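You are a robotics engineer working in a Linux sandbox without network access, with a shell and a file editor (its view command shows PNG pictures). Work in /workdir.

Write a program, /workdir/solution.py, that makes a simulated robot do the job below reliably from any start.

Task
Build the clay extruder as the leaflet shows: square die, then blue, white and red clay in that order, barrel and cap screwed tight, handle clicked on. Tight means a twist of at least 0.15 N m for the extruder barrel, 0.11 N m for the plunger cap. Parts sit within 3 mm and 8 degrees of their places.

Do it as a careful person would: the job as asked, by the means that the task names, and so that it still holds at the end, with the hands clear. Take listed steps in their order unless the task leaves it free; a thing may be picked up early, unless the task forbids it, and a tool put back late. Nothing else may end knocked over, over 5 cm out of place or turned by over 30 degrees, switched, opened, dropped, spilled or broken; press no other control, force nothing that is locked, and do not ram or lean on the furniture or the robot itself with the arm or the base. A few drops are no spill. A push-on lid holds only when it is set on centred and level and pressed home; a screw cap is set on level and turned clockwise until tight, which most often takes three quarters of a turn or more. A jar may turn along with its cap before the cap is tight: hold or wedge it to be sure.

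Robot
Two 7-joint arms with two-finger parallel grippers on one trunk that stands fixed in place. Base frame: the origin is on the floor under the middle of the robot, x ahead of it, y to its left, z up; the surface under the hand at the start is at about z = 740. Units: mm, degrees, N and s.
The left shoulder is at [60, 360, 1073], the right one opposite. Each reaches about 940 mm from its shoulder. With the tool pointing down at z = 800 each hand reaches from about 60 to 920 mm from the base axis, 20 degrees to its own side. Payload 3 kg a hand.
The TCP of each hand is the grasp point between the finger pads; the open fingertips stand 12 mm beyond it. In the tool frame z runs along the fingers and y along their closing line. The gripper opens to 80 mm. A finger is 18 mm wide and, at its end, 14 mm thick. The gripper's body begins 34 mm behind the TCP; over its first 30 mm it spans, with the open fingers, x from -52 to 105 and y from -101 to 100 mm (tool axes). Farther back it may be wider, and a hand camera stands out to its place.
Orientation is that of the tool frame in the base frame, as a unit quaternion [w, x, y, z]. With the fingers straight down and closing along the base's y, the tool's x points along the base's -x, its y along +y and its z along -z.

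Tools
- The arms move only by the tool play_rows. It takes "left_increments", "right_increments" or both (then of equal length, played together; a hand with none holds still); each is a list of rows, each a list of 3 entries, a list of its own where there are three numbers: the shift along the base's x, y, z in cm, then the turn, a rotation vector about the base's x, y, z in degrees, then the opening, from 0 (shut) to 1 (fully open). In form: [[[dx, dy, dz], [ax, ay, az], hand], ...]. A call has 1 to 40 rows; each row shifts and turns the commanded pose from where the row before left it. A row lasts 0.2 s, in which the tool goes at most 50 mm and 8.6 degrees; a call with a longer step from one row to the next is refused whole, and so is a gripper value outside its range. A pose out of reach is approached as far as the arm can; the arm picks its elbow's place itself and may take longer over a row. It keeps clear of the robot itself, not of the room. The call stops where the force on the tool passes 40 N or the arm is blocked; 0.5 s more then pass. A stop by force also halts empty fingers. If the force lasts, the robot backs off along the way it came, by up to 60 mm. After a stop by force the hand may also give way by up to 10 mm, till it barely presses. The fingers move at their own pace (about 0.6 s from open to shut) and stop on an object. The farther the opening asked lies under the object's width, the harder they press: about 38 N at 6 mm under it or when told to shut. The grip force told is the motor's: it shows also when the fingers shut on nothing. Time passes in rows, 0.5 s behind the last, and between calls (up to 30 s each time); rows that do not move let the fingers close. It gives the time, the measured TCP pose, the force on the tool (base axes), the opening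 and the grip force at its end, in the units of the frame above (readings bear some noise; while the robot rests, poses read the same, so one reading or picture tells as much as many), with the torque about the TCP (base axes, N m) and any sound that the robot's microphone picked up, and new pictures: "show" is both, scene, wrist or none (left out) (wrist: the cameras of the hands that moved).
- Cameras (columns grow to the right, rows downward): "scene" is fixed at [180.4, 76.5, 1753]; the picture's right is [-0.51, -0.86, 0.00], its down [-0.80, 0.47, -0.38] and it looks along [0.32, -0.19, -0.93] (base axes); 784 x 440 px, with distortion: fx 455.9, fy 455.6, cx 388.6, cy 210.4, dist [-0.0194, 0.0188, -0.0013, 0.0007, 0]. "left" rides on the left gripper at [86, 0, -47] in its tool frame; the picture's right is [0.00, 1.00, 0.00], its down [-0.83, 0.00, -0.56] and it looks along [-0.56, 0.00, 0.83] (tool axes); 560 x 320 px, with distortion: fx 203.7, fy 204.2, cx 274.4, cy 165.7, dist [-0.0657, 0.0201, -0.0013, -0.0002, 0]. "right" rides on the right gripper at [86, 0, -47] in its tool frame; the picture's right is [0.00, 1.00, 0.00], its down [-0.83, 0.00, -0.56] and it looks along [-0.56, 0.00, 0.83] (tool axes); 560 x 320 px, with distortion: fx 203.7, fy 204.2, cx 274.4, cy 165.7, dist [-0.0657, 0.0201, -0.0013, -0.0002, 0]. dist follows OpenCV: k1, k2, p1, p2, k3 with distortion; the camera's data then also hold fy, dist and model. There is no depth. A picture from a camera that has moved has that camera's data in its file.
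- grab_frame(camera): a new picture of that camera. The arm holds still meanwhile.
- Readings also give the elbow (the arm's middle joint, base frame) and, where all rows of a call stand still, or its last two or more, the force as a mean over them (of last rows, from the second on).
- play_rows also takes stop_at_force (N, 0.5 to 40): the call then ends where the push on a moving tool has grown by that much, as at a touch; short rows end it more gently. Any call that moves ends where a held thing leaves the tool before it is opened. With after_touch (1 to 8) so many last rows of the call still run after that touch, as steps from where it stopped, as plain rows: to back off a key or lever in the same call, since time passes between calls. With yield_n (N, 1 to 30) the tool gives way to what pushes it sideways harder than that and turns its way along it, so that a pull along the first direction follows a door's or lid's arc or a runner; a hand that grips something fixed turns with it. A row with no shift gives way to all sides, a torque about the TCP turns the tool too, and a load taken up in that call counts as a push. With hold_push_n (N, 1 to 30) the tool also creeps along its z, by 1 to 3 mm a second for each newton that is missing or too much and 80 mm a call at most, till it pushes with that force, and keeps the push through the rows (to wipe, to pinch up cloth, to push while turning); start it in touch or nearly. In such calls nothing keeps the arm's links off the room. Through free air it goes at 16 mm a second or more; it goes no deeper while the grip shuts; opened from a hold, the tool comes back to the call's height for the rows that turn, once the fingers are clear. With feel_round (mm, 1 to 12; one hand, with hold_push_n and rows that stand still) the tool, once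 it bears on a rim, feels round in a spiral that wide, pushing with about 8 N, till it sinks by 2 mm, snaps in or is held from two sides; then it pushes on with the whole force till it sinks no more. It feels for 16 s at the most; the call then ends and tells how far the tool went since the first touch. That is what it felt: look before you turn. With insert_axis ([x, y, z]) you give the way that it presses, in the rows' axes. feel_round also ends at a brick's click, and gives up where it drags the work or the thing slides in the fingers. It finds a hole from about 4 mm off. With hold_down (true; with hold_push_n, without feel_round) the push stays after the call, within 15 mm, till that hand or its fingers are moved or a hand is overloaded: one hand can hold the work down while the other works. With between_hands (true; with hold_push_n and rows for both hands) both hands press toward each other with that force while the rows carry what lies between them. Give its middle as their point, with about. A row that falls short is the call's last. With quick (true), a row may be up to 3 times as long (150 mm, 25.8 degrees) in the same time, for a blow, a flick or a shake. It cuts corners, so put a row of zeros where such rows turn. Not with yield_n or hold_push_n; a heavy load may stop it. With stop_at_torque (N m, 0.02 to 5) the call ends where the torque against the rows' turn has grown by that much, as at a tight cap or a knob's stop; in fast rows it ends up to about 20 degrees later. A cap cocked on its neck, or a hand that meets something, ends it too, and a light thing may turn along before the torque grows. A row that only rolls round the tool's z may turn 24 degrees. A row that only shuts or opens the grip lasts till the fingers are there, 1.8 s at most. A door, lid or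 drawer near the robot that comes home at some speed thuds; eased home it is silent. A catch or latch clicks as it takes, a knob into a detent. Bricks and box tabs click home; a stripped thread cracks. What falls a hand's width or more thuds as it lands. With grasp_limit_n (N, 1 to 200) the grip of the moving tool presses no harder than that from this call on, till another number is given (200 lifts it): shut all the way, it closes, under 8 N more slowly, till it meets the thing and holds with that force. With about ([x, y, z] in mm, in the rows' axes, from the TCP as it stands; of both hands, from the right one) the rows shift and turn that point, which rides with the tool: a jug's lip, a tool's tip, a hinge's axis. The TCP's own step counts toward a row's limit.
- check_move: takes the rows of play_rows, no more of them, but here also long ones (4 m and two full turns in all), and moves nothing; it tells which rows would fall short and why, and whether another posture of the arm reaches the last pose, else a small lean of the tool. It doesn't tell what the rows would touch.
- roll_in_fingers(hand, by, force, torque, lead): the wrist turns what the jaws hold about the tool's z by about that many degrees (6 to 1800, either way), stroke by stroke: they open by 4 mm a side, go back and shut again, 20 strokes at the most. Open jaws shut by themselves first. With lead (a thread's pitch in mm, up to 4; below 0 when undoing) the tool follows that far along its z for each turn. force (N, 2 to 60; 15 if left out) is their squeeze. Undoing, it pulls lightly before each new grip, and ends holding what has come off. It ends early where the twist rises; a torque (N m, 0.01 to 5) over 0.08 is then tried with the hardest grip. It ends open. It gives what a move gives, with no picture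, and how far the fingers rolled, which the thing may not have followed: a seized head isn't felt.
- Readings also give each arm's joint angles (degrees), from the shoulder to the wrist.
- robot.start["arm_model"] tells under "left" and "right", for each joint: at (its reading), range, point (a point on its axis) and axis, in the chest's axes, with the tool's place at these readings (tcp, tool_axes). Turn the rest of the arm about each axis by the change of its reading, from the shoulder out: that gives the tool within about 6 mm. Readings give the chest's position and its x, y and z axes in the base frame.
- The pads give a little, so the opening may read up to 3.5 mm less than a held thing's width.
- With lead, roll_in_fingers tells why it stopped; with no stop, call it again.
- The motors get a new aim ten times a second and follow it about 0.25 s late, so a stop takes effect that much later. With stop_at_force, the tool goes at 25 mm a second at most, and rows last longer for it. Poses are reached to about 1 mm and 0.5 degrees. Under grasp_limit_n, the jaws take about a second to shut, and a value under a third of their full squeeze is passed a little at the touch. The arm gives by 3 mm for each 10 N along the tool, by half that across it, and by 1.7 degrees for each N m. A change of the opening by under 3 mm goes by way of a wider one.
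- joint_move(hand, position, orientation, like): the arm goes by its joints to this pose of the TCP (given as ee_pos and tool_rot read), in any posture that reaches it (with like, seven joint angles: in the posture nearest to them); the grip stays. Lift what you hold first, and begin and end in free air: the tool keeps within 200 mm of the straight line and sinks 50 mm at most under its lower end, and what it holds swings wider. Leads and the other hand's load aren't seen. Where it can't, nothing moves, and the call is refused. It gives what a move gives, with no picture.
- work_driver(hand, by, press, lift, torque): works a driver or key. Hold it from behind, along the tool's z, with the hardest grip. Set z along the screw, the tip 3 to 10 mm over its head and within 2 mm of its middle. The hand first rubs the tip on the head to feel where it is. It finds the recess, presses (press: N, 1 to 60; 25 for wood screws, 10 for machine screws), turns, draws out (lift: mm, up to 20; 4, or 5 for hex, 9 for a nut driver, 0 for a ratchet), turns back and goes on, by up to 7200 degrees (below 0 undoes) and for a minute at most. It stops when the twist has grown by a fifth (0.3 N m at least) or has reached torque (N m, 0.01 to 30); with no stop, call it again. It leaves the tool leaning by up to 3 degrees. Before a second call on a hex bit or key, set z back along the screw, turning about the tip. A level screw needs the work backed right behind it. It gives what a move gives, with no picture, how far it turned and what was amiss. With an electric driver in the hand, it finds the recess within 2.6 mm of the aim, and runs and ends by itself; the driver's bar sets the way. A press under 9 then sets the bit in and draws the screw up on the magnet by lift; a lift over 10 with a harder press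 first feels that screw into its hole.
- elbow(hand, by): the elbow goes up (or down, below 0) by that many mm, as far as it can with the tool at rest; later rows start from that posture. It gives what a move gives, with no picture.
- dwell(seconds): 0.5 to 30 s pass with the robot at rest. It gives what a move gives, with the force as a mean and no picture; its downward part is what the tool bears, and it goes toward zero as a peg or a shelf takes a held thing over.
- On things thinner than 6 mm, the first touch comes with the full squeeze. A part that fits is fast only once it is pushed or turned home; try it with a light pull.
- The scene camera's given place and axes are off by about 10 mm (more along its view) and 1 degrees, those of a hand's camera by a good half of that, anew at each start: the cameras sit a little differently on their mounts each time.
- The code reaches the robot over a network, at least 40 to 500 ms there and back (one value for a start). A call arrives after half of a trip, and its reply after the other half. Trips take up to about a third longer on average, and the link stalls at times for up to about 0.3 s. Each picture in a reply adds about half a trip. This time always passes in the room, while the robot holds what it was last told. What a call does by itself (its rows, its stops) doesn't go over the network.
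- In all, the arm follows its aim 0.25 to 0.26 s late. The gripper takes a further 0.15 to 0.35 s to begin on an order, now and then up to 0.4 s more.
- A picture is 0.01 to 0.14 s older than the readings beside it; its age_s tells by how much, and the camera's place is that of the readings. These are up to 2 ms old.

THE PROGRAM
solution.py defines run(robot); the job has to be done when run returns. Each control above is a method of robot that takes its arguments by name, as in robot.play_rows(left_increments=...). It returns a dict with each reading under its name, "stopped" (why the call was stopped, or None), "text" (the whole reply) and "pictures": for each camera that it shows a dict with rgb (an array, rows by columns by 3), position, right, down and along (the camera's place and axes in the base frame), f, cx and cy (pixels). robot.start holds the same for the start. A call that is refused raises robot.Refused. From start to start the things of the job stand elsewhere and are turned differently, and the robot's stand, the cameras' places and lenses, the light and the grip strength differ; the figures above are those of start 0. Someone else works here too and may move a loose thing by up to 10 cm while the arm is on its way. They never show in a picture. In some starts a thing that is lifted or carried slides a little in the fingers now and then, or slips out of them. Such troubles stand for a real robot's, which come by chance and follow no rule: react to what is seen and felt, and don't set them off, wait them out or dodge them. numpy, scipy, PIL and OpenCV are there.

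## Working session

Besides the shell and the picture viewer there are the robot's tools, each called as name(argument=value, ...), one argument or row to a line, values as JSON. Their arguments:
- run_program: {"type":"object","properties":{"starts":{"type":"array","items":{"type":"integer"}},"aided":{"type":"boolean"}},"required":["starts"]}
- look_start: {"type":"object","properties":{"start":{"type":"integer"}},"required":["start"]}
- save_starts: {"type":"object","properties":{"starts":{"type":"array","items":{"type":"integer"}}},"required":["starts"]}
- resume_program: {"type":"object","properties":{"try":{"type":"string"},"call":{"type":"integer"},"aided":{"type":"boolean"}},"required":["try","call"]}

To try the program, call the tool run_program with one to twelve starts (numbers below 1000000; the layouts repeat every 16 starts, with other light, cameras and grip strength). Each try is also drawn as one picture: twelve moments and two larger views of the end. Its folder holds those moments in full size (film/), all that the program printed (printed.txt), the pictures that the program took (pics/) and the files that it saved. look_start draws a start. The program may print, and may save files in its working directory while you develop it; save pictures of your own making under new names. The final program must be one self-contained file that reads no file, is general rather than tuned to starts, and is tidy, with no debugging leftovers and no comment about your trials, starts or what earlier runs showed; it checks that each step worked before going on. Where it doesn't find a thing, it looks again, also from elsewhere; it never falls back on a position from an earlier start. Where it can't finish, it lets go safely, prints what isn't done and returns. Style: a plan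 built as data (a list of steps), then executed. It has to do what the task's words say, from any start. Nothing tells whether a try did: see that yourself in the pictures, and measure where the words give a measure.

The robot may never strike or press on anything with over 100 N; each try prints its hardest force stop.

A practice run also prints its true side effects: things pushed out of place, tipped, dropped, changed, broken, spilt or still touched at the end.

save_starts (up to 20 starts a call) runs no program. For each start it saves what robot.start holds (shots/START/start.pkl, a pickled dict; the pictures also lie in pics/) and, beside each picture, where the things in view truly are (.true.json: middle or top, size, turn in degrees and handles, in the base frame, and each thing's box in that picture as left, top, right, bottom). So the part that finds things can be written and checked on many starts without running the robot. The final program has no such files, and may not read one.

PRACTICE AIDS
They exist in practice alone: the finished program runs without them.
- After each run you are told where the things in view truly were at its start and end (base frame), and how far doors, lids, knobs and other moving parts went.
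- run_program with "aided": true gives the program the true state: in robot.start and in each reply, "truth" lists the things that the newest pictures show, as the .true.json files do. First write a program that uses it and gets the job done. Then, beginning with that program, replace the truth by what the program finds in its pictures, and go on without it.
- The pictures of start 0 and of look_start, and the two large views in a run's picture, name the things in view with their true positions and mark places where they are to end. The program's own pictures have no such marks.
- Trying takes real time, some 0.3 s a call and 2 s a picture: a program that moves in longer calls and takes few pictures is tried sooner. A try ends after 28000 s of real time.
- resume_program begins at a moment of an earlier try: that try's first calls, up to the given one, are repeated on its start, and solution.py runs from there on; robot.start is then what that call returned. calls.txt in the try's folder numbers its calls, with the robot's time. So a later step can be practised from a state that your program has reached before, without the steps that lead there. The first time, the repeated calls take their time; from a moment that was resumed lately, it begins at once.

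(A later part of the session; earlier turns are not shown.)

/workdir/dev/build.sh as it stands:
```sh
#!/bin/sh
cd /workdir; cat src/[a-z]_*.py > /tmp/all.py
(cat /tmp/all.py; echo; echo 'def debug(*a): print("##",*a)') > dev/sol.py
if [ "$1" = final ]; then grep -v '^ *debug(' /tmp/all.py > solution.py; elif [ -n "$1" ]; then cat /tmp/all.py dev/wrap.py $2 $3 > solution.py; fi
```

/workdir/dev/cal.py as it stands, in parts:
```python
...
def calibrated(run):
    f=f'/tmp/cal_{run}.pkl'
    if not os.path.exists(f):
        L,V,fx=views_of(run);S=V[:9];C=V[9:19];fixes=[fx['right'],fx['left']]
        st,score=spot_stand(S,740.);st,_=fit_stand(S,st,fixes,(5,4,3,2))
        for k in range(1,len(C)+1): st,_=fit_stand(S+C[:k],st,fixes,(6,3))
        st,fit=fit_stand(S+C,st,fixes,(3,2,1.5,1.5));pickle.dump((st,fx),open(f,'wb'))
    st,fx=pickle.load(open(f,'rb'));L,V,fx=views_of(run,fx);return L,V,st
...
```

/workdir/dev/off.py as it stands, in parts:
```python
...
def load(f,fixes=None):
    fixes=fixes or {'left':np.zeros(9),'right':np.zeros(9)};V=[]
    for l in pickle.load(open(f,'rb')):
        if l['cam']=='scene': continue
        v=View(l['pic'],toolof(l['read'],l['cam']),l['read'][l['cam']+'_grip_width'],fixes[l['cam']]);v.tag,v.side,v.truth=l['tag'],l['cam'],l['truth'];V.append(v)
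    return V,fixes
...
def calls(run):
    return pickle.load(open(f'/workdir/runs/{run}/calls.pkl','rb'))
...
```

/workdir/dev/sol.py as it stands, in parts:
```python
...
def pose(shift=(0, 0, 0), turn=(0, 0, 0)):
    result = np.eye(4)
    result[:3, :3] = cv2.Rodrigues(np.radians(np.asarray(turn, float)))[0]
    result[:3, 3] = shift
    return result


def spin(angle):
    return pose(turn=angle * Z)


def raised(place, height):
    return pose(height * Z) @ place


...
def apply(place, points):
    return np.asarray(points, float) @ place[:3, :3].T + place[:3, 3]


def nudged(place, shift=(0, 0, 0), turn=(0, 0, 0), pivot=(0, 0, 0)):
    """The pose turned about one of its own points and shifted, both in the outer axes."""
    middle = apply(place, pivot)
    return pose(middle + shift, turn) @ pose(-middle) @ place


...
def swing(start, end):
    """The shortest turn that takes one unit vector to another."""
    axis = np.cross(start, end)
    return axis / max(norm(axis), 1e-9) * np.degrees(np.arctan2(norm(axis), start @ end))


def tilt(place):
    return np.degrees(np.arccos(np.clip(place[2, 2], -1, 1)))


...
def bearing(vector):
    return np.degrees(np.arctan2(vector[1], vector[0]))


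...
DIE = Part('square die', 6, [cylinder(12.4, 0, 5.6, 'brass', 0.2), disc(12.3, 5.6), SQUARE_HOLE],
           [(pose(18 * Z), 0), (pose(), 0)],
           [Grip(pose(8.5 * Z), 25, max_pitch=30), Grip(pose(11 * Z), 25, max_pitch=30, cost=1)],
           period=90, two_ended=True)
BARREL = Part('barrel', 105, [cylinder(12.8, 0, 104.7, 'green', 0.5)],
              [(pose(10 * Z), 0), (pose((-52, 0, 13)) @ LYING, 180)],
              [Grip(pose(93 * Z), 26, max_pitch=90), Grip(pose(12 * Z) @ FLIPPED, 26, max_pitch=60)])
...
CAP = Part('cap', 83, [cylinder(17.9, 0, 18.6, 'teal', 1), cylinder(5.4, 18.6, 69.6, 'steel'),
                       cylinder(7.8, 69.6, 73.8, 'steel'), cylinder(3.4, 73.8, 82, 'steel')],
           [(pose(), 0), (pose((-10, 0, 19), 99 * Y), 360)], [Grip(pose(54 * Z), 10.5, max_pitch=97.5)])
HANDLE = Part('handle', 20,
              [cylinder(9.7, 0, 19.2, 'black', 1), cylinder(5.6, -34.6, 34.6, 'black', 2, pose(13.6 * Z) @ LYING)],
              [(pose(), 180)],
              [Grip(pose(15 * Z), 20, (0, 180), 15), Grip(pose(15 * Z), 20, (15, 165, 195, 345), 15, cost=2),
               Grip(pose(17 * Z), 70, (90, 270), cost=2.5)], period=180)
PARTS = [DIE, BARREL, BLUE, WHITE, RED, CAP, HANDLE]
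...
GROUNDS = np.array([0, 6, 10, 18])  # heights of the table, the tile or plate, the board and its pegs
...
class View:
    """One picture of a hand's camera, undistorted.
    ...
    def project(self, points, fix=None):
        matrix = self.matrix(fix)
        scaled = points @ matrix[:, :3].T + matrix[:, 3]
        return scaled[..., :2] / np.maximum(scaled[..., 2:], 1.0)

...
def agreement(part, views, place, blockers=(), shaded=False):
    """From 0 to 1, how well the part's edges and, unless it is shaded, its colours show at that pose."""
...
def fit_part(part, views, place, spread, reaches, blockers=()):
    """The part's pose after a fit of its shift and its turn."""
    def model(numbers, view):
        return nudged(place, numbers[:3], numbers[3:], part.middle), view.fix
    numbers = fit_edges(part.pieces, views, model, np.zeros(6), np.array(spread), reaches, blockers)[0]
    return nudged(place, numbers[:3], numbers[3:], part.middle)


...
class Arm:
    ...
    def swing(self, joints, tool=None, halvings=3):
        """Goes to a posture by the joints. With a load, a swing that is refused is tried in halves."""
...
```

```bash
cd /workdir && cat src/h_steps.py src/z_run.py
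```

```text
# ---------------------------------------------------------------------------- the steps

THREAD_PITCH = 1.5


@dataclass(frozen=True)
class Seat:
    """Heights over the table of a part's foot: at the opening that takes it, surely in it, and in its place."""
    part: Part
    mouth: float
    entry: float
    home: float


@dataclass(frozen=True)
class Twist:
    """Where the fingers hold a part to turn it, over its foot, and the torque (N m) to turn it to."""
    height: float
    width: float
    torque: float
    pitch: float = 0


def at_height(work, height):
    """A pose on the stand's axis, with x along the stand's front edge."""
    return raised(work.stand, height) @ spin(90)


def clear_the_way(work, seats):
    """Moves the parts aside that would be hard to take once the extruder stands tall beside them."""
    for number, seat in enumerate(seats[1:], 1):
        part, goal = seat.part, at_height(work, seat.mouth)
        built = [(earlier.part.pieces, at_height(work, earlier.home)) for earlier in seats[:number]]
        later = partial(work.relief, *[earlier.part for earlier in seats[:number + 1]], more=built)
        if part not in work.places or easiest(transfers(work, part, work.places[part], goal, later(), later())) > AWKWARD:
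            make_handy(work, part, goal, later, AWKWARD)


def lies_inside(work, seat):
    """Looks down the stand's axis: is the part the topmost thing in there?"""
    point = at_height(work, seat.mouth)[:3, 3]
    view = work.look(work.nearest_arm(point), point, 180, -34, 115, overhead=True)
    if seat.part is DIE:
        return shows_square_hole(view, at_height(work, seat.home))
    return shade_inside(view, at_height(work, seat.home + seat.part.length)) is seat.part


def drop_in(work, seat):
    """Feeds a part into the opening as far as the fingers allow, lets it drop, and feels whether it has gone."""
    part = seat.part
    if part not in work.places and lies_inside(work, seat):
        return
    arm, mouth = fetch(work, part, at_height(work, seat.mouth))
    width, depth = arm.width + 1, apply(inv(arm.held), finger_points(arm.width))[:, 2].min() - 1.2
    for _ in range(3):
        feed(arm, mouth, depth, min(depth - 1.5, seat.mouth - seat.entry))
        arm.let_go()
        arm.glide(raised(arm.tool, 2))
        if not arm.shut_on(part, width):
            break
        debug('STUCK', part.name)
        arm.part = part
        carry(work, arm, [mouth])
    else:
        raise Failed(f'the {part.name} sticks in the opening')
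    if not lies_inside(work, seat):
        raise Failed(f'the {part.name} does not lie in its place')


def height_on_stand(work, seat):
    """Looks for the part on the stand. Gives its foot's height if it stands square on the axis, else None."""
    part, home = seat.part, at_height(work, seat.home)
    work.fixtures[part] = part.pieces, raised(home, 5)
    views, blockers = work.look_twice(part, home, 0), work.blockers(part)
    places = [fit_part(part, views, raised(home, lift), (2, 2, 3, 3, 3, 5), (4, 2.5, 1.5), blockers) for lift in (0, 5, 10)]
    score, place = max(((agreement(part, views, place, blockers), place) for place in places), key=lambda fit: fit[0])
    debug('on stand', part.name, (place - home)[:3, 3].round(1), 'tilt', round(tilt(place), 1), 'yaw', round(bearing(place[:, 0]) - bearing(home[:, 0]), 1), round(score, 2))
    if score < SEEN:
        return None
    height = place[2, 3] - work.table
    if norm(apply(place, part.middle)[:2] - home[:2, 3]) > 3 or tilt(place) > 6 or height > seat.mouth - 1:
        work.note(part, place)
        return None
    work.fixtures[part] = part.pieces, at_height(work, height)
    return height


def grip_mounted(work, part, twist, travel):
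    """Grips a part that stands on the stand's axis, so that the hand can turn it clockwise that far."""
    place = work.fixtures[part][1]
    grips = [pose(place[:3, 3] + (twist.height - 3) * Z) @ facing(yaw, twist.pitch) @ pose(-3 * Z) for yaw in YAWS]
    without, opening, options = work.relief(part), twist.width + 17, []
    for arm in work.arms:
        joints = arm.linkage.solve(np.array(grips))
        costs = arm.linkage.strain(joints, without, opening)
        for k, grip in enumerate(grips):
            swept = np.arange(k, k - travel // YAW_STEP - 1, -1)
            if abs(np.diff(joints[swept], axis=0)).max() < 45 and costs[swept].max() < np.inf:
                options.append((costs[swept].max() + costs[k] / 10, arm, grip))
    for _, arm, grip in sorted(options, key=lambda option: option[0])[:12]:
        with suppress(NoWay):
            work.go(arm, [raised(grip, part.length - twist.height + 28)], work.relief(), opening)
            break
    else:
        raise NoWay(f'no way to grip the {part.name}')
    reach_down(arm, part, grip)
    arm.settle(grip, 0.5)
    arm.set_opening(0)
    if abs(arm.width + 1 - twist.width) > 3:
        raise Failed(f'the fingers missed the {part.name}')
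    return arm


def turn_clockwise(arm, axis, angle, step, **options):
    """Turns the hand about the upright line through a point. Gives why it stopped, if it did."""
    start = arm.tool
    pivot = apply(inv(start), axis)
    tools = [nudged(start, turn=-turn * Z, pivot=pivot) for turn in np.arange(step, angle + 0.1, step)]
    return arm.play(tools, **options)['stopped']


def run_down(work, part, twist):
    """Starts the thread under a light push, and rolls the part in the fingers. Tells whether it came to resist."""
    arm = grip_mounted(work, part, twist, 150)
    turn_clockwise(arm, arm.tool[:3, 3], 144, 12, hold_push_n=6, stop_at_torque=twist.torque)
    for _ in range(2):
        reply = arm.call('roll_in_fingers', hand=arm.side, by=1200, force=15, torque=twist.torque, lead=THREAD_PITCH)
        debug('roll', reply['stopped'], reply.get('fingers rolled'), round(arm.tool[2, 3], 1))
        if reply['stopped']:
            break
    arm.set_opening(twist.width + 17)
    return 'torque asked for' in (reply['stopped'] or '')


def screw_on(work, seat, twist):
    """Stands a part on the start of its thread, unless it is there already, and screws it down.

    The barrel looks the same from both ends, but only one of them bites: the other sinks right in and spins.
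    """
    part, sank = seat.part, False
    if part in work.places or height_on_stand(work, seat) is None:
        arm, mouth = fetch(work, part, at_height(work, seat.mouth))
        feed(arm, mouth, seat.mouth - seat.home, seat.mouth - seat.entry)
        arm.let_go()
        if (height := height_on_stand(work, seat)) is None:
            raise Failed(f'the {part.name} does not stand square on its thread')
        sank = height < seat.home + 1
    if not run_down(work, part, twist) and sank and part is BARREL:
        work.note(part, at_height(work, seat.home + part.length) @ FLIPPED)
        raise Failed(f'the {part.name} is upside down')
    if (height_on_stand(work, seat) or np.inf) > seat.home + 1:
        raise Failed(f'the {part.name} is not screwed home')
    work.fixtures[part] = part.pieces, at_height(work, seat.home)


def tighten(work, part, twist):
    """Turns a part on with the hardest grip till it resists with the torque, and with it all threads under it."""
    for _ in range(6):
        arm = grip_mounted(work, part, twist, 45)
        stopped = turn_clockwise(arm, np.r_[work.stand[:2, 3], arm.tool[2, 3]], 45, 1.5, stop_at_torque=twist.torque)
        debug('tighten', part.name, stopped, arm.read('ft_torque'), arm.read('force'))
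        arm.let_go()
        if 'torque grew' in (stopped or ''):
            return
    raise Failed(f'the {part.name} does not get tight')


def withstands_pull(arm):
    """Whether the held part stays down under a light pull."""
    start = arm.tool[2, 3]
    for _ in range(12):
        arm.play([raised(arm.tool, 1.5)] * 3)
        if arm.tool[2, 3] > start + 3 or arm.read('force')[2] < -4:
            break
    debug('pull', round(arm.tool[2, 3] - start, 1), arm.read('force'))
    return arm.tool[2, 3] < start + 2 and arm.read('force')[2] < -4


def click_on(work, seat):
    """Presses the handle on till it withstands a pull."""
    part = seat.part
    arm, mouth = fetch(work, part, at_height(work, seat.mouth))
    for push in (12, 20, 28):
        feed(arm, mouth, seat.mouth - seat.home + 2, seat.mouth - seat.entry)
        arm.play([arm.tool] * 4, hold_push_n=push, insert_axis=[0, 0, -1])
        if withstands_pull(arm):
            break
    else:
        raise Failed(f'the {part.name} does not click on')
    arm.let_go()
    if (height_on_stand(work, seat) or np.inf) > seat.home + 1:
        raise Failed(f'the {part.name} does not sit in its place')


# ---------------------------------------------------------------------------- the plan

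@dataclass(frozen=True)
class Step:
    """An action on the workplace, which raises Failed unless it sees or feels that it has worked."""
    name: str
    action: Callable
    arguments: tuple = ()
    needed: bool = True


SEATS = {seat.part: seat for seat in [
    Seat(DIE, RIM_HEIGHT, 53, 42), Seat(BARREL, RIM_HEIGHT, 53.5, 48),
    Seat(BLUE, 153, 147, 48), Seat(WHITE, 153, 147, 68), Seat(RED, 153, 147, 88),
    Seat(CAP, 153, 149.5, 143.5), Seat(HANDLE, 226.5, 223, 218)]}
PLAN = [
    Step('find the stand and the parts', Workplace.take_stock),
    Step('lay the square die in the cup', drop_in, (SEATS[DIE],)),
    Step('clear the way', clear_the_way, ([SEATS[part] for part in PARTS[1:]],), needed=False),
    Step('screw the barrel in', screw_on, (SEATS[BARREL], Twist(88, 26, 0.22))),
    Step('drop in the blue clay', drop_in, (SEATS[BLUE],)),
    Step('drop in the white clay', drop_in, (SEATS[WHITE],)),
    Step('drop in the red clay', drop_in, (SEATS[RED],)),
    Step('screw the cap on', screw_on, (SEATS[CAP], Twist(70.5, 16, 0.12))),
    Step('tighten the cap and the barrel', tighten, (CAP, Twist(14, 36, 0.3, pitch=-45))),
    Step('click the handle on', click_on, (SEATS[HANDLE],)),
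]
ATTEMPTS = 6


def attempt(work, step):
    """Tries a step till it has worked, freeing the hands after each failure. Tells whether it has."""
    for _ in range(ATTEMPTS):
        try:
            debug('STEP', step.name)
            step.action(work, *step.arguments)
            return True
        except (Failed, work.robot.Refused) as trouble:
            print(f'{step.name}: {trouble}')
            debug('TROUBLE', trouble)
            for arm in work.arms * 2:
                with suppress(Failed, work.robot.Refused):
                    free_hand(work, arm)
    return False


def run(robot):
    work = Workplace(robot)
    for number, step in enumerate(PLAN):
        if not attempt(work, step) and step.needed:
            print('Not done:', '; '.join(left.name for left in PLAN[number:] if left.needed))
            break
    for arm in work.arms:
        with suppress(Failed, robot.Refused):
            work.park(arm)
```

```bash
cd /workdir && cat dev/lg.sh dev/wrap.py dev/res.py dev/cal.py dev/off.py dev/wd.py; ls runs | tail -20; dev/lg.sh 027_start68 | head -90
```

```text
#!/bin/sh
# lg.sh run [pattern]: debug lines, with truth of the picture before 'in hand' lines
awk '/PIC/{p=$0} /^## (in hand|on stand)/{if(p~/\(/)print "   " substr(p,1,150); p=""} /^## /{print NR": "substr($0,4,170)} /REFUSED|Traceback/{print}' /workdir/runs/$1/out.txt | grep -E "${2:-.}"

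# ---- dev wrapper
import pickle as _pk, traceback as _tb, time as _time
_LOG=[]; _OUT=open('out.txt','w')
def note(*a):
    print(*a,file=_OUT); _OUT.flush()
def debug(*a):
    note('##',*a)
    if a[0]=='STEP': _P.tag=a[1]
class _Proxy:
    def __init__(s,r): s._r=r; s.start=r.start; s.Refused=r.Refused; s.n=0; s.last=dict(r.start); s.truth={}; s.tag=''; _LOG.append(('start',{},r.start,''))
    def __getattr__(s,name):
        def f(**k):
            s.n+=1
            try: rep=getattr(s._r,name)(**k)
            except s._r.Refused as e:
                _LOG.append((name,k,('refused',str(e)),s.tag)); note(f'[{s.n}]',name,'REFUSED',e); raise
            _LOG.append((name,k,rep,s.tag))
            o={a:b for a,b in k.items() if 'increm' not in a and a not in('hand','position','orientation','like')}
            side=k.get('hand') or k.get('camera') or ('left' if 'left_increments' in k else 'right')
            if name=='grab_frame':
                note(f'[{s.n}] PIC',side,[(t['name'][:8],t['centre'],t['yaw'],t['tilt']) for t in rep.get('truth') or [] if any(w in t['name'] for w in('square','slug','barrel','cap','handle')) and s.truth.get(t['name']+str(t['centre']))!=(t['yaw'],t['tilt'])])
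                for t in rep.get('truth') or []: s.truth[t['name']+str(t['centre'])]=(t['yaw'],t['tilt'])
            elif name=='check_move':
                if any('fall' in a for a in rep): note(f'[{s.n}] check',rep['text'][:260].replace('\n',' '))
            else:
                ex={a:b for a,b in rep.items() if not a.startswith(('left','right','chest','text','truth','pictures','stops so far')) and a!='t' and b is not None}
                note(f'[{s.n}] {rep["t"]:.0f}s',name[:4],side[0],len(k.get(side+'_increments',[])),o or '',rep[side+'_ee_pos'],'F',rep[side+'_force'],'Tz',rep[side+'_ft_torque'][2],'w',rep[side+'_grip_width'],'E',int(rep[side+'_elbow'][1]),ex or '')
            return rep
        return f
_run=run
def run(robot):
    global _P
    _P=_Proxy(robot); t=_time.time(); c=_time.process_time()
    try: globals().get('experiment',_run)(_P)
    except BaseException:
        note(_tb.format_exc()); print(_tb.format_exc()[-600:])
    finally:
        _pk.dump(_LOG,open('calls.pkl','wb')); print('calls',_P.n,'real',round(_time.time()-t),'cpu',round(_time.process_time()-c))
# res.py run...: short verdict from the last truth seen is not available unaided; prints troubles and key numbers
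import sys,re
for r in sys.argv[1:]:
    t=open(f'/workdir/runs/{r}/out.txt').read().split('\n');o=[]
    for l in t:
        if l.startswith('## '):
            w=l[3:].split()
            if w[0]=='TROUBLE': o.append('\n  !'+l[11:110]+'\n  ')
            elif w[0]=='way': o.append(f'{w[1]}:{re.search(r"(right|left) ([0-9.]+) pitch ([0-9]+)",l).expand(r"\1 c\2 p\3").replace("right","R").replace("left","L")}')
            elif w[0]=='felt': o.append('felt')
            elif w[0]=='STUCK': o.append('STUCK')
            elif w[0]=='bore': o.append(l[8:].replace('  ',' '))
            elif w[0]=='hole': o.append('hole'+w[1])
            elif w[0]=='on': o.append('z'+l.split(']')[0].split()[-1]+'/'+w[-1])
            elif w[0]=='roll': o.append('r'+w[-2])
            elif w[0]=='tighten': o.append('T'+(re.search(r'row (\d+)',l) or [0,'-'])[1])
            elif w[0]=='pull': o.append('pull'+w[1])
            elif w[0]=='in':
                n=[float(x) for x in l.split('[')[1].split(']')[0].split()]
                if n[0]>3 or abs(n[1])>3 or float(w[-2])<.55: o.append(f'(slid {n[0]} {n[1]} {w[-2]})')
        elif 'Traceback' in l: o.append('CRASH')
    print(r,'refused',sum('REFUSED' in l for l in t),'\n  ',' '.join(o))
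from off import *
import os
def calibrated(run):
    f=f'/tmp/cal_{run}.pkl'
    if not os.path.exists(f):
        L,V,fx=views_of(run);S=V[:9];C=V[9:19];fixes=[fx['right'],fx['left']]
        st,score=spot_stand(S,740.);st,_=fit_stand(S,st,fixes,(5,4,3,2))
        for k in range(1,len(C)+1): st,_=fit_stand(S+C[:k],st,fixes,(6,3))
        st,fit=fit_stand(S+C,st,fixes,(3,2,1.5,1.5));pickle.dump((st,fx),open(f,'wb'))
    st,fx=pickle.load(open(f,'rb'));L,V,fx=views_of(run,fx);return L,V,st
NAMES={'square die':DIE,'extruder barrel':BARREL,'plunger cap':CAP,'tee handle':HANDLE,'clay slug':WHITE}
def in_hand(run):
    L,V,st=calibrated(run);out=[]
    for v in V:
        if v.width<30 or 66<v.width<72:
            t=[t for t in v.truth if t['name'] in NAMES and norm(np.array(t['centre'])[:2]-v.tool[:2,3])<45 and abs(t['centre'][2]-v.tool[2,3])<50]
            if t:
                t=min(t,key=lambda t:norm(t['centre']-v.tool[:3,3]));p=NAMES[t['name']]
                if t['tilt'] in(0,1,179,180): out.append((v,p,pose(t['centre'],t['yaw']*Z)@pose(-p.middle)))
    return out
import sys,pickle,time
sys.path[:0]=['/workdir','/workdir/dev']
from sol import *
from mont import mont
def toolof(r,s):
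    T=np.eye(4);q=r[s+'_tool_rot'];T[:3,:3]=Rotation.from_quat([*q[1:],q[0]]).as_matrix();T[:3,3]=r[s+'_ee_pos'];return T
def load(f,fixes=None):
    fixes=fixes or {'left':np.zeros(9),'right':np.zeros(9)};V=[]
    for l in pickle.load(open(f,'rb')):
        if l['cam']=='scene': continue
        v=View(l['pic'],toolof(l['read'],l['cam']),l['read'][l['cam']+'_grip_width'],fixes[l['cam']]);v.tag,v.side,v.truth=l['tag'],l['cam'],l['truth'];V.append(v)
    return V,fixes
def draw(v,items,scale=1,crop=None):
    im=cv2.resize(v.rgb[...,::-1].astype('u1'),None,fx=scale,fy=scale,interpolation=cv2.INTER_CUBIC);c=None
    for pieces,place in items:
        P=outline(pieces,place,v)[0]
        px=(v.project(apply(place,P))+.5)*scale-.5
        if c is None: c=(v.project(apply(place,np.vstack([p.corners for p in pieces]).mean(0)))+.5)*scale
        for x,y in px.round().astype(int): im[y,x]=(255,0,255)
    if crop: im=cv2.getRectSubPix(im,(crop,crop),tuple(np.round(c)+.5))
    return im
class FakeRobot:
    class Refused(Exception): pass
    def __init__(s,L): s.L=L; s.start=L[0][2]; s.i=0
    def __getattr__(s,name):
        def f(**k):
            s.i+=1; n,kk,r,t=s.L[s.i]
            assert n==name,(s.i,n,name)
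            if isinstance(r,tuple): raise s.Refused(r[1])
            return r
        return f
def calls(run):
    return pickle.load(open(f'/workdir/runs/{run}/calls.pkl','rb'))
def views_of(run,fixes=None):
    L=calls(run);fixes=fixes or {'left':np.zeros(9),'right':np.zeros(9)};V=[];last=dict(L[0][2])
    for i,(n,k,r,t) in enumerate(L):
        if isinstance(r,tuple): continue
        if n=='grab_frame':
            c=k['camera'];v=View(r['pictures'][c],toolof(last,c),last[c+'_grip_width'],fixes[c]);v.tag,v.side,v.truth,v.n,v.width=t,c,r.get('truth') or [],i,last[c+'_grip_width'];V.append(v)
        elif n!='check_move': last.update(r)
    return L,V,fixes
from cal import *
def world(r):
    L,V,st=calibrated(r);W=V[:19]
    w=Workplace(FakeRobot(L));w.stand=st;f='/tmp/w_%s.pkl'%r
    w.fixtures['stand']=[PLATE]+STAND_BODY,st
    if not os.path.exists(f):
        w.survey=lambda:list(W);w.measure_stand=lambda v:[];w.locate=lambda p:print('not found',p.name);w.take_stock()
        pickle.dump((w.bare,w.wall,w.backdrop,w.fixtures['tile'][1],[w.places.get(p) for p in PARTS]),open(f,'wb'))
    w.bare,w.wall,w.backdrop,tile,pl=pickle.load(open(f,'rb'));w.fixtures['tile']=TILE,tile
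    for p,q in zip(PARTS,pl):
        if q is not None: w.note(p,q)
    return w
def d(ws): return '%s c%.1f p%.0f w%d n%d'%(ws[0].arm.side[0],ws[0].cost,180-tilt(ws[0].held),ws[0].grip.width,len(ws)) if ws else 'NONE'
def show(R,f='/tmp/m.png'):
    im=np.clip((np.maximum(R.heights,R.for_body[...,0]*0)-740)*1.5,0,255).astype('u1');b=np.clip((R.for_body[...,0]-740)*1.5,0,255).astype('u1')
    cv2.imwrite(f,np.hstack([im,b]))
022_start38
022_start42
023_start43
023_start44
023_start46
023_start62
024_start48
024_start53
025_start52
025_start59
026_start52
026_start59
027_start64
027_start65
027_start66
027_start67
027_start68
027_start69
027_start70
027_start71
1: STEP find the stand and the parts
44: STEP lay the square die in the cup
51: examine square die [642.2 211.5 761. ] 0 0 0.91
52: neighbour barrel 1 1.0
57: way square die left 0.0 pitch 0 open 49.0 to [660. -80. 797.]
59: hover square die [0.2 0.3 0. ] 0.86
   [62] PIC left [('square d', [660.0, -79.0, 824.0], -92.0, 0)]
69: in hand square die [ 0.4  1.5 -3.3] 0.84 1
70: held square die [659.8 -79.3 824.3] -3
75: feed square die False -1.0 of -1.3 [0.3 0. ]
83: hole 0.97 [array([-0.1, -0.1,  2.3]), array([-0.1, -0.2,  2.8]), array([-0.1, -0.1, 92.4])]
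84: STEP clear the way
85: STEP screw the barrel in
92: examine barrel [720.5 123.3 802.6] 0 -8 0.78
95: way barrel left 0.0 pitch 0 open 50.0 to [660. -80. 797.]
97: hover barrel [ 0.4 -0.2 -0. ] 0.93
   [92] PIC left [('extruder', [661.0, -80.0, 875.0], -95.0, 0)]
108: in hand barrel [-0.  -1.2  0.8] 0.79 1
109: held barrel [661.2 -78.4 874.6] 76
116: feed barrel True 5.1 of 8.0 [-0.2  1.1]
123: on stand barrel [ 0.3 -0.2  3.6] tilt 0.0 yaw -0.4 0.91
132: roll None 950.0 876.0
134: roll the twist at the wrist rose to the torque asked for 185.0 875.4
142: on stand barrel [ 0.1 -0.1 -0.9] tilt 0.1 yaw -0.5 0.93
143: STEP drop in the blue clay
149: examine blue clay [ 503.1 -186.8  750.1] 0 -14 0.96
150: neighbour cap 1 0.9
155: way blue clay right 0.0 pitch 0 open 43.0 to [660. -80. 894.]
157: hover blue clay [-0. -0. -0.] 0.0
158: TROUBLE the blue clay is no longer where it was
159: STEP drop in the blue clay
167: examine blue clay [ 544.8 -141.1  755.9] 0 -26 0.53
168: neighbour cap 1 0.9
173: way blue clay right 1.5 pitch 0 open 43.0 to [660. -80. 894.]
175: hover blue clay [ 0.  -0.1 -0. ] 0.4
   [151] PIC right [('clay slu', [664.0, -76.0, 923.0], -68.0, 1)]
185: in hand blue clay [  4.9 -18.4 -16.3] 0.57 16
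186: held blue clay [661.8 -77.8 923.9] -136
194: feed blue clay True 3.0 of 9.5 [-0.4 -0.5]
196: felt 6.5 [-1.4 -1.6]
200: STUCK blue clay
   [165] PIC right [('clay slu', [662.0, -77.0, 925.0], -51.0, 14)]
204: in hand blue clay [ 2.1 -1.5 -7.1] 0.75 1
205: held blue clay [660.  -79.7 929.9] -127
208: feed blue clay True -4.6 of 9.5 [ 0.1 -0.3]
210: felt 4.8 [-1.4 -2. ]
214: STUCK blue clay
   [175] PIC right [('clay slu', [662.0, -76.0, 922.0], -44.0, 12)]
219: in hand blue clay [ 4.  -1.6 13.8] 0.67 16
220: held blue clay [660.8 -79.6 925.5] -106
228: feed blue clay True 5.0 of 9.5 [-0.1  0.1]
230: felt 15.0 [-2.4 -2.9]
237: bore [-1.22 -0.38  0.73]
238: STEP drop in the white clay
243: examine white clay [ 446.2 -327.9  750. ] 0 15 0.86
246: way white clay right 0.9 pitch 0 open 43.0 to [660. -80. 894.]
248: hover white clay [-0.2 -0.   0. ] 0.62
   [204] PIC right [('clay slu', [660.0, -80.0, 928.0], -14.0, 0)]
257: in hand white clay [ 0.3  1.7 -0.5] 0.85 1
258: held white clay [660.7 -79.7 928. ] 15
266: feed white clay False 8.2 of 8.0 [ 0.2 -0.6]
273: bore [-0.41 -0.15  0.28]
274: STEP drop in the red clay
279: examine red clay [594.7  -9.3 750.1] 0 -10 0.98
280: neighbour cap 2 0.85
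285: way red clay right 3.7 pitch 30 open 43.0 to [660. -80. 894.]
287: hover red clay [-0.3 -0.7  0. ] 0.98
   [234] PIC right [('clay slu', [660.0, -80.0, 929.0], -13.0, 0)]
296: in hand red clay [ 0.4  0.6 -0.6] 0.73 1
297: held red clay [660.2 -79.9 928.7] 165
303: feed red clay False 3.8 of 4.2 [ 0.1 -0.4]
310: bore [-0.7   0.42  0.31]
311: STEP screw the cap on
316: examine cap [562.1 -62.  781.6] 0 -16 0.87
320: way cap left 0.5 pitch 7 open 34.5 to [660. -80. 894.]
322: hover cap [-0.   0.5 -0. ] 0.93
   [262] PIC left [('plunger ', [660.0, -80.0, 960.0], 56.0, 0)]
332: in hand cap [ 1.  -1.2 -3.3] 0.88 1
333: held cap [660.  -79.8 960.2] 177
342: feed cap True 5.9 of 9.5 [-0.2 -0.3]
350: on stand cap [ 0.1 -0.2  3.6] tilt 0.1 yaw -2.6 0.86
364: roll the twist at the wrist rose to the torque asked for 883.0 953.3
371: on stand cap [ 0.1 -0.1 -0.9] tilt 0.0 yaw -6.7 0.89
372: STEP tighten the cap and the barrel
381: tighten cap stopped in row 15 (right hand): the torque grew by the amount asked; the commanded pose is now the measured one [-0.02  0.02 -0.07] [-1.7 -0.3 -0.4]
383: STEP click the handle on
391: examine handle [ 708.5 -456.   749.8] 0 111 0.93
394: way handle right 0.4 pitch 0 open 44.0 to [660. -80. 967.]
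396: hover handle [-0.5  0.7 -0. ] 0.92
   [322] PIC right [('tee hand', [660.0, -79.0, 1002.0], -90.0, 0)]
```

```bash
cd /workdir && sed -n 155,186p runs/027_start68/out.txt | cut -c1-260; grep -n "examine white" runs/027_start67/out.txt
```

```text
## way blue clay right 0.0 pitch 0 open 43.0 to [660. -80. 894.]
[130] PIC right [('clay slu', [549.0, -136.0, 750.0], -69.0, 0)]
## hover blue clay [-0. -0. -0.] 0.0
## TROUBLE the blue clay is no longer where it was
## STEP drop in the blue clay
[131] 388s play r 1  [502.3, -186.0, 802.4] F [0.2, -0.5, 0.2] Tz 0.03 w 42.6 E -295 
[132] 390s play r 3 {'grasp_limit_n': 200} [502.5, -185.9, 802.6] F [0.3, 0.4, -0.4] Tz 0.01 w 79.7 E -295 
[133] 392s join r 0  [501.2, -193.1, 850.7] F [0.1, 0.6, 0.2] Tz 0.0 w 79.7 E -307 
[134] PIC right []
[135] 396s join r 0  [512.1, -218.4, 849.9] F [0.1, 0.2, -0.3] Tz -0.02 w 79.7 E -321 
[136] 397s play r 2  [510.9, -217.5, 819.8] F [0.2, -0.5, 0.0] Tz -0.01 w 79.7 E -312 
[137] PIC right []
## examine blue clay [ 544.8 -141.1  755.9] 0 -26 0.53
## neighbour cap 1 0.9
[138] 401s play r 2  [511.9, -219.2, 853.7] F [0.1, -1.4, -0.5] Tz 0.01 w 79.7 E -322 
[139] 403s play r 3 {'grasp_limit_n': 200} [511.9, -218.8, 853.8] F [-0.2, 0.4, 0.2] Tz 0.04 w 43.0 E -322 
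[140] 406s join r 0  [544.7, -141.0, 853.4] F [0.6, -0.9, -0.9] Tz -0.04 w 43.0 E -289 
[141] 407s play r 3  [544.9, -141.0, 793.5] F [0.2, 0.2, 0.2] Tz -0.01 w 43.0 E -273 
## way blue clay right 1.5 pitch 0 open 43.0 to [660. -80. 894.]
[142] PIC right []
## hover blue clay [ 0.  -0.1 -0. ] 0.4
[143] 410s play r 5 {'stop_at_force': 6} [544.5, -141.0, 772.9] F [0.4, 1.3, 0.4] Tz 0.01 w 43.0 E -269 
[144] 411s play r 1 {'stop_at_force': 4} [544.8, -141.2, 769.1] F [-0.3, -0.4, -0.7] Tz -0.02 w 43.0 E -269 
[145] 412s play r 1 {'stop_at_force': 4} [544.5, -141.4, 767.8] F [-1.2, 0.4, -1.1] Tz -0.03 w 43.0 E -265 
[146] 414s play r 1 {'stop_at_force': 4} [545.2, -141.4, 766.4] F [0.9, -0.6, -0.6] Tz -0.02 w 43.0 E -267 
[147] 416s play r 3 {'grasp_limit_n': 25} [545.2, -140.7, 766.5] F [0.7, -0.1, 1.0] Tz -0.05 w 18.3 E -267 
[148] 418s play r 6 {'stop_at_force': 15} [545.2, -140.6, 796.5] F [0.6, -0.4, -0.4] Tz 0.03 w 18.3 E -270 
[149] 420s play r 5  [545.8, -140.5, 902.1] F [0.2, -0.5, 0.4] Tz 0.02 w 18.3 E -300 
[150] 422s join r 0  [660.2, -79.4, 938.9] F [0.4, 0.7, -0.4] Tz 0.02 w 18.3 E -269 
[151] PIC right [('clay slu', [664.0, -76.0, 923.0], -68.0, 1)]
## in hand blue clay [  4.9 -18.4 -16.3] 0.57 16
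## held blue clay [661.8 -77.8 923.9] -136
355:## examine white clay [ 628.5 -119.4  751.4] 13 21 0.69
388:## examine white clay [ 644.6 -131.5  749.2] 90 57 0.65
419:## examine white clay [ 470.3 -209.9  749.3] 90 89 0.65
```

```bash
cd /workdir && sed -n 345,425p runs/027_start67/out.txt | grep -E "PIC|##" | cut -c1-260
```

```text
[283] PIC right [('clay slu', [610.0, -29.0, 798.0], 88.0, 180)]
## bore [-1.24 -0.37  0.75]
## STEP drop in the white clay
[285] PIC right []
[289] PIC right []
## examine white clay [ 628.5 -119.4  751.4] 13 21 0.69
## neighbour cap 2 0.88
## way white clay left 2.3 pitch 8 open 43.0 to [610. -29. 893.]
[294] PIC left []
## hover white clay [ 1.3  0.  -0. ] 0.68
## TROUBLE the white clay slipped out of the fingers
## STEP drop in the white clay
[303] PIC right [('clay slu', [645.0, -132.0, 750.0], 57.0, 90)]
## bore [-1.29 -0.36  0.76]
[305] PIC right []
[307] PIC right []
[309] PIC right []
[311] PIC right []
[315] PIC right []
## examine white clay [ 644.6 -131.5  749.2] 90 57 0.65
## neighbour cap 1 0.99
## way white clay right 8.7 pitch 90 open 33.5 to [ 460. -209.  750.]
[320] PIC right []
## hover white clay [-0.7 -1.3 -0. ] 0.76
[329] PIC right [('clay slu', [470.0, -210.0, 774.0], 89.0, 91)]
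## in hand white clay [1.7 8.5 8.9] 0.77 16
## held white clay [ 470.2 -209.1  774.4] 89
[338] PIC right [('clay slu', [470.0, -210.0, 750.0], 90.0, 90)]
[340] PIC right []
## examine white clay [ 470.3 -209.9  749.3] 90 89 0.65
## neighbour cap 2 0.96
## way white clay left 10.6 pitch 45 open 43.0 to [610. -29. 893.]
```

```bash
cd /workdir/dev && grep -n "clay slu" ../runs/027_start67/out.txt | cut -c1-250 | head; cat > /tmp/t1.py <<'E'
from cal import *
L,V,st=calibrated('027_start67')
vs=[v for v in V if v.n in (285,289,294,311,315)]
for v in vs: print(v.n,[(t['name'],t['centre'],t['yaw'],t['tilt']) for t in v.truth if 'slug' in t['name']])
ims=[]
for v in vs:
    c=np.array([628.5,-119.4,751.4]) if v.n<300 else np.array([644.6,-131.5,749.2])
    px=v.project(c); im=cv2.getRectSubPix(v.rgb[...,::-1].astype('u1'),(90,90),tuple(map(float,px)))
    ims.append(cv2.resize(im,None,fx=4,fy=4,interpolation=cv2.INTER_CUBIC))
cv2.imwrite('/tmp/m.png',np.hstack(ims))
E
./build.sh; python3 /tmp/t1.py 2>&1 || PYTHONPATH=. python3 /tmp/t1.py
```

```text
4:[3] PIC right [('square d', [521.0, 237.0, 761.0], -91.0, 0), ('clay slu', [691.0, -20.0, 750.0], 89.0, 90), ('clay slu', [628.0, -121.0, 750.0], 104.0, 0), ('clay slu', [674.0, -108.0, 750.0], 56.0, 0), ('extruder', [600.0, 149.0, 802.0], -91.0, 0
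113:[96] PIC right [('clay slu', [469.0, -208.0, 777.0], -180.0, 91)]
123:[104] PIC right [('clay slu', [469.0, -209.0, 750.0], -180.0, 90)]
144:[121] PIC right [('clay slu', [470.0, -290.0, 775.0], 180.0, 90)]
155:[130] PIC right [('clay slu', [469.0, -288.0, 750.0], 180.0, 90)]
182:[152] PIC right [('clay slu', [470.0, -210.0, 776.0], 90.0, 90)]
193:[161] PIC right [('clay slu', [469.0, -210.0, 750.0], 90.0, 90)]
214:[178] PIC right [('clay slu', [470.0, -289.0, 775.0], -180.0, 90)]
228:[188] PIC right [('clay slu', [469.0, -289.0, 750.0], -180.0, 90)]
326:[266] PIC right [('clay slu', [610.0, -29.0, 928.0], 86.0, 177)]
Traceback (most recent call last):
  File "/tmp/t1.py", line 1, in <module>
    from cal import *
ModuleNotFoundError: No module named 'cal'Traceback (most recent call last):
  File "/tmp/t1.py", line 1, in <module>
    from cal import *
  File "/workdir/dev/cal.py", line 1, in <module>
    from off import *
  File "/workdir/dev/off.py", line 3, in <module>
    from sol import *
  File "/workdir/dev/sol.py", line 12, in <module>
    import cv2
ModuleNotFoundError: No module named 'cv2'
```

```bash
cd /workdir/dev && which -a python python3; python -c "import cv2; print(cv2.__version__)"; echo $PYTHONPATH
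```

```text
/bin/python
/bin/python3
4.12.0
```

```bash
cd /workdir/dev && cp /tmp/t1.py t1.py && python t1.py
```

```text
285 [('clay slug', [610.0, -29.0, 798.0], 88.0, 180), ('clay slug', [628.0, -121.0, 750.0], 104.0, 0), ('clay slug', [674.0, -108.0, 750.0], 56.0, 0)]
289 [('clay slug', [610.0, -29.0, 798.0], 88.0, 180), ('clay slug', [628.0, -121.0, 750.0], 104.0, 0), ('clay slug', [674.0, -108.0, 750.0], 56.0, 0)]
294 [('clay slug', [610.0, -29.0, 798.0], 88.0, 180), ('clay slug', [628.0, -121.0, 750.0], 104.0, 0), ('clay slug', [674.0, -108.0, 750.0], 56.0, 0)]
311 [('clay slug', [610.0, -29.0, 798.0], 88.0, 180), ('clay slug', [645.0, -132.0, 750.0], 57.0, 90), ('clay slug', [674.0, -108.0, 750.0], 56.0, 0)]
315 [('clay slug', [610.0, -29.0, 798.0], 88.0, 180), ('clay slug', [645.0, -132.0, 750.0], 57.0, 90), ('clay slug', [674.0, -108.0, 750.0], 56.0, 0)]
```

View /tmp/m.png

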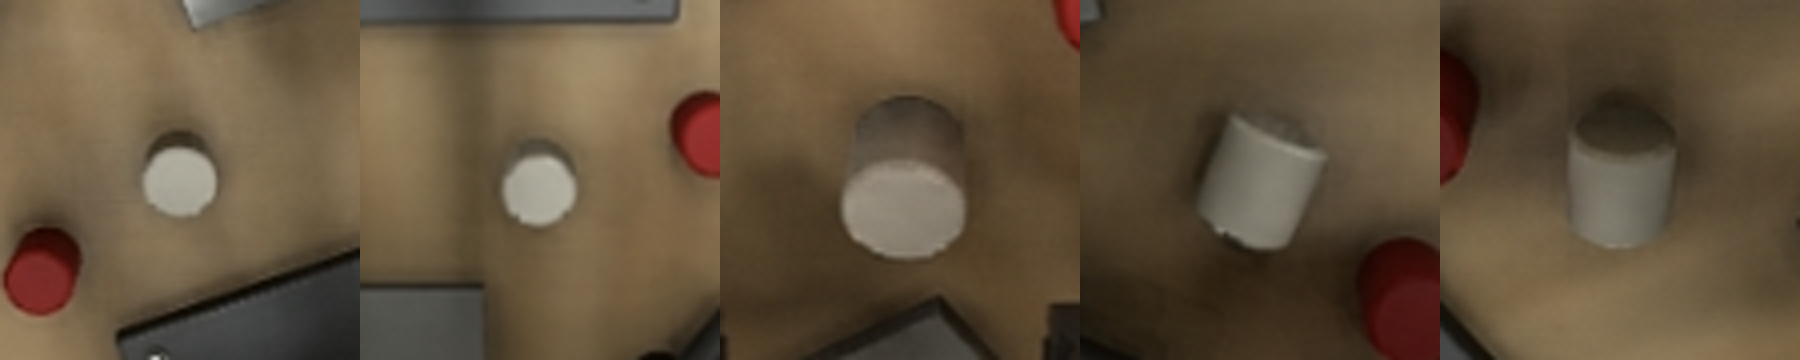

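```bash
cd /workdir/dev && cat > mkex.py <<'E'
# collects (part, two views, truth) of every 'examine' in the recorded runs
from cal import *
import re,glob
PN={p.name:p for p in PARTS}
out=[]
for d in sorted(glob.glob('/workdir/runs/02[0-9]_start*')):
    run=d.split('/')[-1]
    if not os.path.exists(d+'/calls.pkl'): continue
    try: L,V,st=calibrated(run)
    except Exception as e: print(run,e); continue
    byn={v.n:v for v in V};pics=[]
    for l in open(d+'/out.txt'):
        if m:=re.match(r'\[(\d+)\] PIC',l): pics.append(int(m[1]))
        if m:=re.match(r'## examine (.*?) \[(.*?)\]',l):
            p=PN[m[1]];c=np.array(m[2].split(),float);vs=[byn[n] for n in pics[-2:]]
            key={DIE:'square',BARREL:'barrel',CAP:'cap',HANDLE:'handle'}.get(p,'slug')
            t=[t for v in vs for t in v.truth if key in t['name']]
            if not t: continue
            t=min(t,key=lambda t:norm(t['centre']-c))
            if norm(t['centre']-c)<25: out.append((run,p.name,vs,t,c,st,l.strip()))
for o in out:
    for v in o[2]: v.lab=v.lab.astype('f2');v.tones=v.tones.astype('f2');v.rgb=v.rgb.astype('u1');v.free=v.free.astype('u1')
pickle.dump(out,open('/tmp/ex.pkl','wb'));print(len(out))
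for run,n,vs,t,c,st,l in out:
    e=c-t['centre']
    if norm(e)>2.2 or float(l.split()[-1])<.7: print(run,l[11:],t['centre'],t['tilt'],t['yaw'],e.round(1))
E
time python mkex.py
```

```text
bash:  5489 Killed                     python mkex.py

real	5m40.649s
user	0m33.202s
sys	2m18.219s
```

```bash
cd /workdir/dev && free -m | head -2; cat > mkex.py <<'E'
# collects (part, two pictures, truth) of every 'examine' in the recorded runs
from cal import *
import re,glob
PN={p.name:p for p in PARTS}
out=[]
for d in sorted(glob.glob('/workdir/runs/02[0-9]_start*')):
    run=d.split('/')[-1]
    if not os.path.exists(d+'/calls.pkl'): continue
    try: L,V,st=calibrated(run)
    except Exception as e: print(run,e); continue
    byn={v.n:v for v in V};pics=[]
    for l in open(d+'/out.txt'):
        if m:=re.match(r'\[(\d+)\] PIC',l): pics.append(int(m[1]))
        if m:=re.match(r'## examine (.*?) \[(.*?)\]',l):
            p=PN[m[1]];c=np.array(m[2].split(),float);vs=[byn[n] for n in pics[-2:]]
            key={DIE:'square',BARREL:'barrel',CAP:'cap',HANDLE:'handle'}.get(p,'slug')
            t=[t for v in vs for t in v.truth if key in t['name']]
            if not t: continue
            t=min(t,key=lambda t:norm(t['centre']-c))
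            if norm(t['centre']-c)<25: out.append((run,p.name,[(L[v.n][2]['pictures'][v.side],v.tool,v.width,v.fix) for v in vs],t,c,st,l.strip()))
    del L,V,byn
pickle.dump(out,open('/tmp/ex.pkl','wb'));print(len(out))
for run,n,vs,t,c,st,l in out:
    e=c-t['centre']
    if norm(e)>2.2 or float(l.split()[-1])<.7: print(run,l[11:],t['centre'],t['tilt'],t['yaw'],e.round(1))
E
time python mkex.py
```

```text
               total        used        free      shared  buff/cache   available
Mem:            3984         267        3817          13          46        3716
301
020_start34 white clay [ 896.6 -369.6  749.6] 0 16 0.69 [896.0, -370.0, 750.0] 0 -145.0 [ 0.6  0.4 -0.4]
020_start39 blue clay [ 870.3 -256.8  750.4] 9 1 0.36 [874.0, -264.0, 750.0] 1 17.0 [-3.7  7.2  0.4]
020_start41 red clay [ 479.2 -343.7  749.5] 90 -89 0.63 [478.0, -343.0, 750.0] 90 91.0 [ 1.2 -0.7 -0.5]
020_start41 white clay [ 675.3 -184.9  750.3] 0 -9 0.6 [675.0, -185.0, 750.0] 0 -10.0 [0.3 0.1 0.3]
021_start33 barrel [653.2 165.9 802.5] 0 -2 0.67 [653.0, 166.0, 802.0] 0 -89.0 [ 0.2 -0.1  0.5]
021_start40 white clay [ 363.3 -255.1  750.1] 0 20 0.46 [362.0, -255.0, 750.0] 0 44.0 [ 1.3 -0.1  0.1]
021_start40 white clay [ 354.5 -273.3  750. ] 0 -5 0.68 [354.0, -273.0, 750.0] 0 46.0 [ 0.5 -0.3  0. ]
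022_start36 red clay [570.7  38.3 750. ] 0 -1 0.09 [571.0, 57.0, 750.0] 0 -11.0 [ -0.3 -18.7   0. ]
022_start38 blue clay [523.8 -64.7 747.7] 28 -20 0.32 [538.0, -65.0, 750.0] 0 -8.0 [-14.2   0.3  -2.3]
025_start59 cap [ 451.2 -114.6  753.9] 99 37 0.64 [451.0, -115.0, 754.0] 100 60.0 [ 0.2  0.4 -0.1]
025_start59 cap [ 451.1 -114.6  753.9] 99 3 0.64 [451.0, -115.0, 754.0] 100 60.0 [ 0.1  0.4 -0.1]
025_start59 cap [ 451.  -114.6  753.9] 99 28 0.64 [451.0, -115.0, 754.0] 100 60.0 [ 0.   0.4 -0.1]
025_start59 cap [ 451.1 -114.8  753.9] 99 47 0.6 [451.0, -115.0, 754.0] 100 60.0 [ 0.1  0.2 -0.1]
025_start59 cap [ 451.2 -114.5  753.9] 99 50 0.61 [451.0, -115.0, 754.0] 100 60.0 [ 0.2  0.5 -0.1]
026_start52 cap [480.8 -87.1 753.8] 99 -165 0.68 [481.0, -88.0, 754.0] 100 165.0 [-0.2  0.9 -0.2]
026_start59 cap [532.  -26.  753.9] 99 -178 0.67 [531.0, -26.0, 754.0] 100 -75.0 [ 1.   0.  -0.1]
027_start67 white clay [ 628.5 -119.4  751.4] 13 21 0.69 [628.0, -121.0, 750.0] 0 104.0 [0.5 1.6 1.4]
027_start67 white clay [ 644.6 -131.5  749.2] 90 57 0.65 [645.0, -132.0, 750.0] 90 57.0 [-0.4  0.5 -0.8]
027_start67 white clay [ 470.3 -209.9  749.3] 90 89 0.65 [470.0, -210.0, 750.0] 90 90.0 [ 0.3  0.1 -0.7]
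027_start68 blue clay [ 544.8 -141.1  755.9] 0 -26 0.53 [549.0, -136.0, 750.0] 0 -69.0 [-4.2 -5.1  5.9]
027_start69 barrel [644.3 124.3 802.4] 0 -1 0.69 [644.0, 124.0, 802.0] 0 -96.0 [0.3 0.3 0.4]
027_start71 handle [624.7 -94.9 747.9] 11 112 0.15 [607.0, -80.0, 750.0] 0 130.0 [ 17.7 -14.9  -2.1]
real	1m48.954s
user	2m27.829s
sys	0m6.304s
```

```bash
cd /workdir/dev && cat > t2.py <<'E'
from cal import *
PN={p.name:p for p in PARTS}
E=pickle.load(open('/tmp/ex.pkl','rb'))
def snapped(part,views,place,table=740.,blockers=()):
    lean = min((tilt(stance) for stance, _ in part.stances), key=lambda lean: abs(lean - tilt(place)))
    axis = (spin(bearing(place[:, 2])) @ pose(turn=lean * Y))[:3, 2]
    place = nudged(place, turn=swing(place[:3, 2], axis), pivot=part.middle)
    gaps = table + GROUNDS - apply(place, part.corners)[:, 2].min()
    gap = gaps[abs(gaps).argmin()]
    place = max((raised(place, gap * (abs(gap) < 3)) @ spin(yaw) for yaw in np.arange(0, part.period or 1, 10)),
                key=lambda turned: agreement(part, views, turned, blockers))
    return fit_part(part, views, place, (3, 3, 0.05, 0.01, 0.01, 10), (2, 1.5), blockers)
rng=np.random.default_rng(0)
for run,n,vs,t,c,st,l in E:
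    if 'clay' not in n or 60<t['tilt']<120 or norm(c-t['centre'])>7: continue
    p=PN[n];V=[View(*a) for a in vs]
    g=pose(np.array(t['centre'])+rng.normal(0,1,3))@pose(-p.middle)
    f=fit_part(p,V,g,(5,5,5,10,10,10),(4,2.5,1.5));s=snapped(p,V,f)
    if tilt(f)>4 or 3<t['tilt']<170: print(run,n,t['tilt'],'free',round(tilt(f)),round(agreement(p,V,f),2),'snapped',round(agreement(p,V,s),2),(apply(s,p.middle)-t['centre']).round(1))
E
time python t2.py
```

```text
020_start47 white clay 0 free 14 0.62 snapped 0.69 [ 0.1  0.3 -0.1]
021_start33 blue clay 23 free 22 0.93 snapped 0.41 [-0.7  1.   3. ]
021_start40 white clay 0 free 14 0.62 snapped 0.69 [ 0.5 -0.3  0. ]
027_start65 blue clay 23 free 23 0.95 snapped 0.38 [0.4 0.4 3. ]
027_start66 white clay 0 free 9 0.74 snapped 0.78 [ 0.4 -0.1 -0.1]
027_start67 white clay 0 free 12 0.67 snapped 0.88 [ 0.1  0.4 -0.2]
real	0m15.252s
user	0m14.161s
sys	0m0.623s
```

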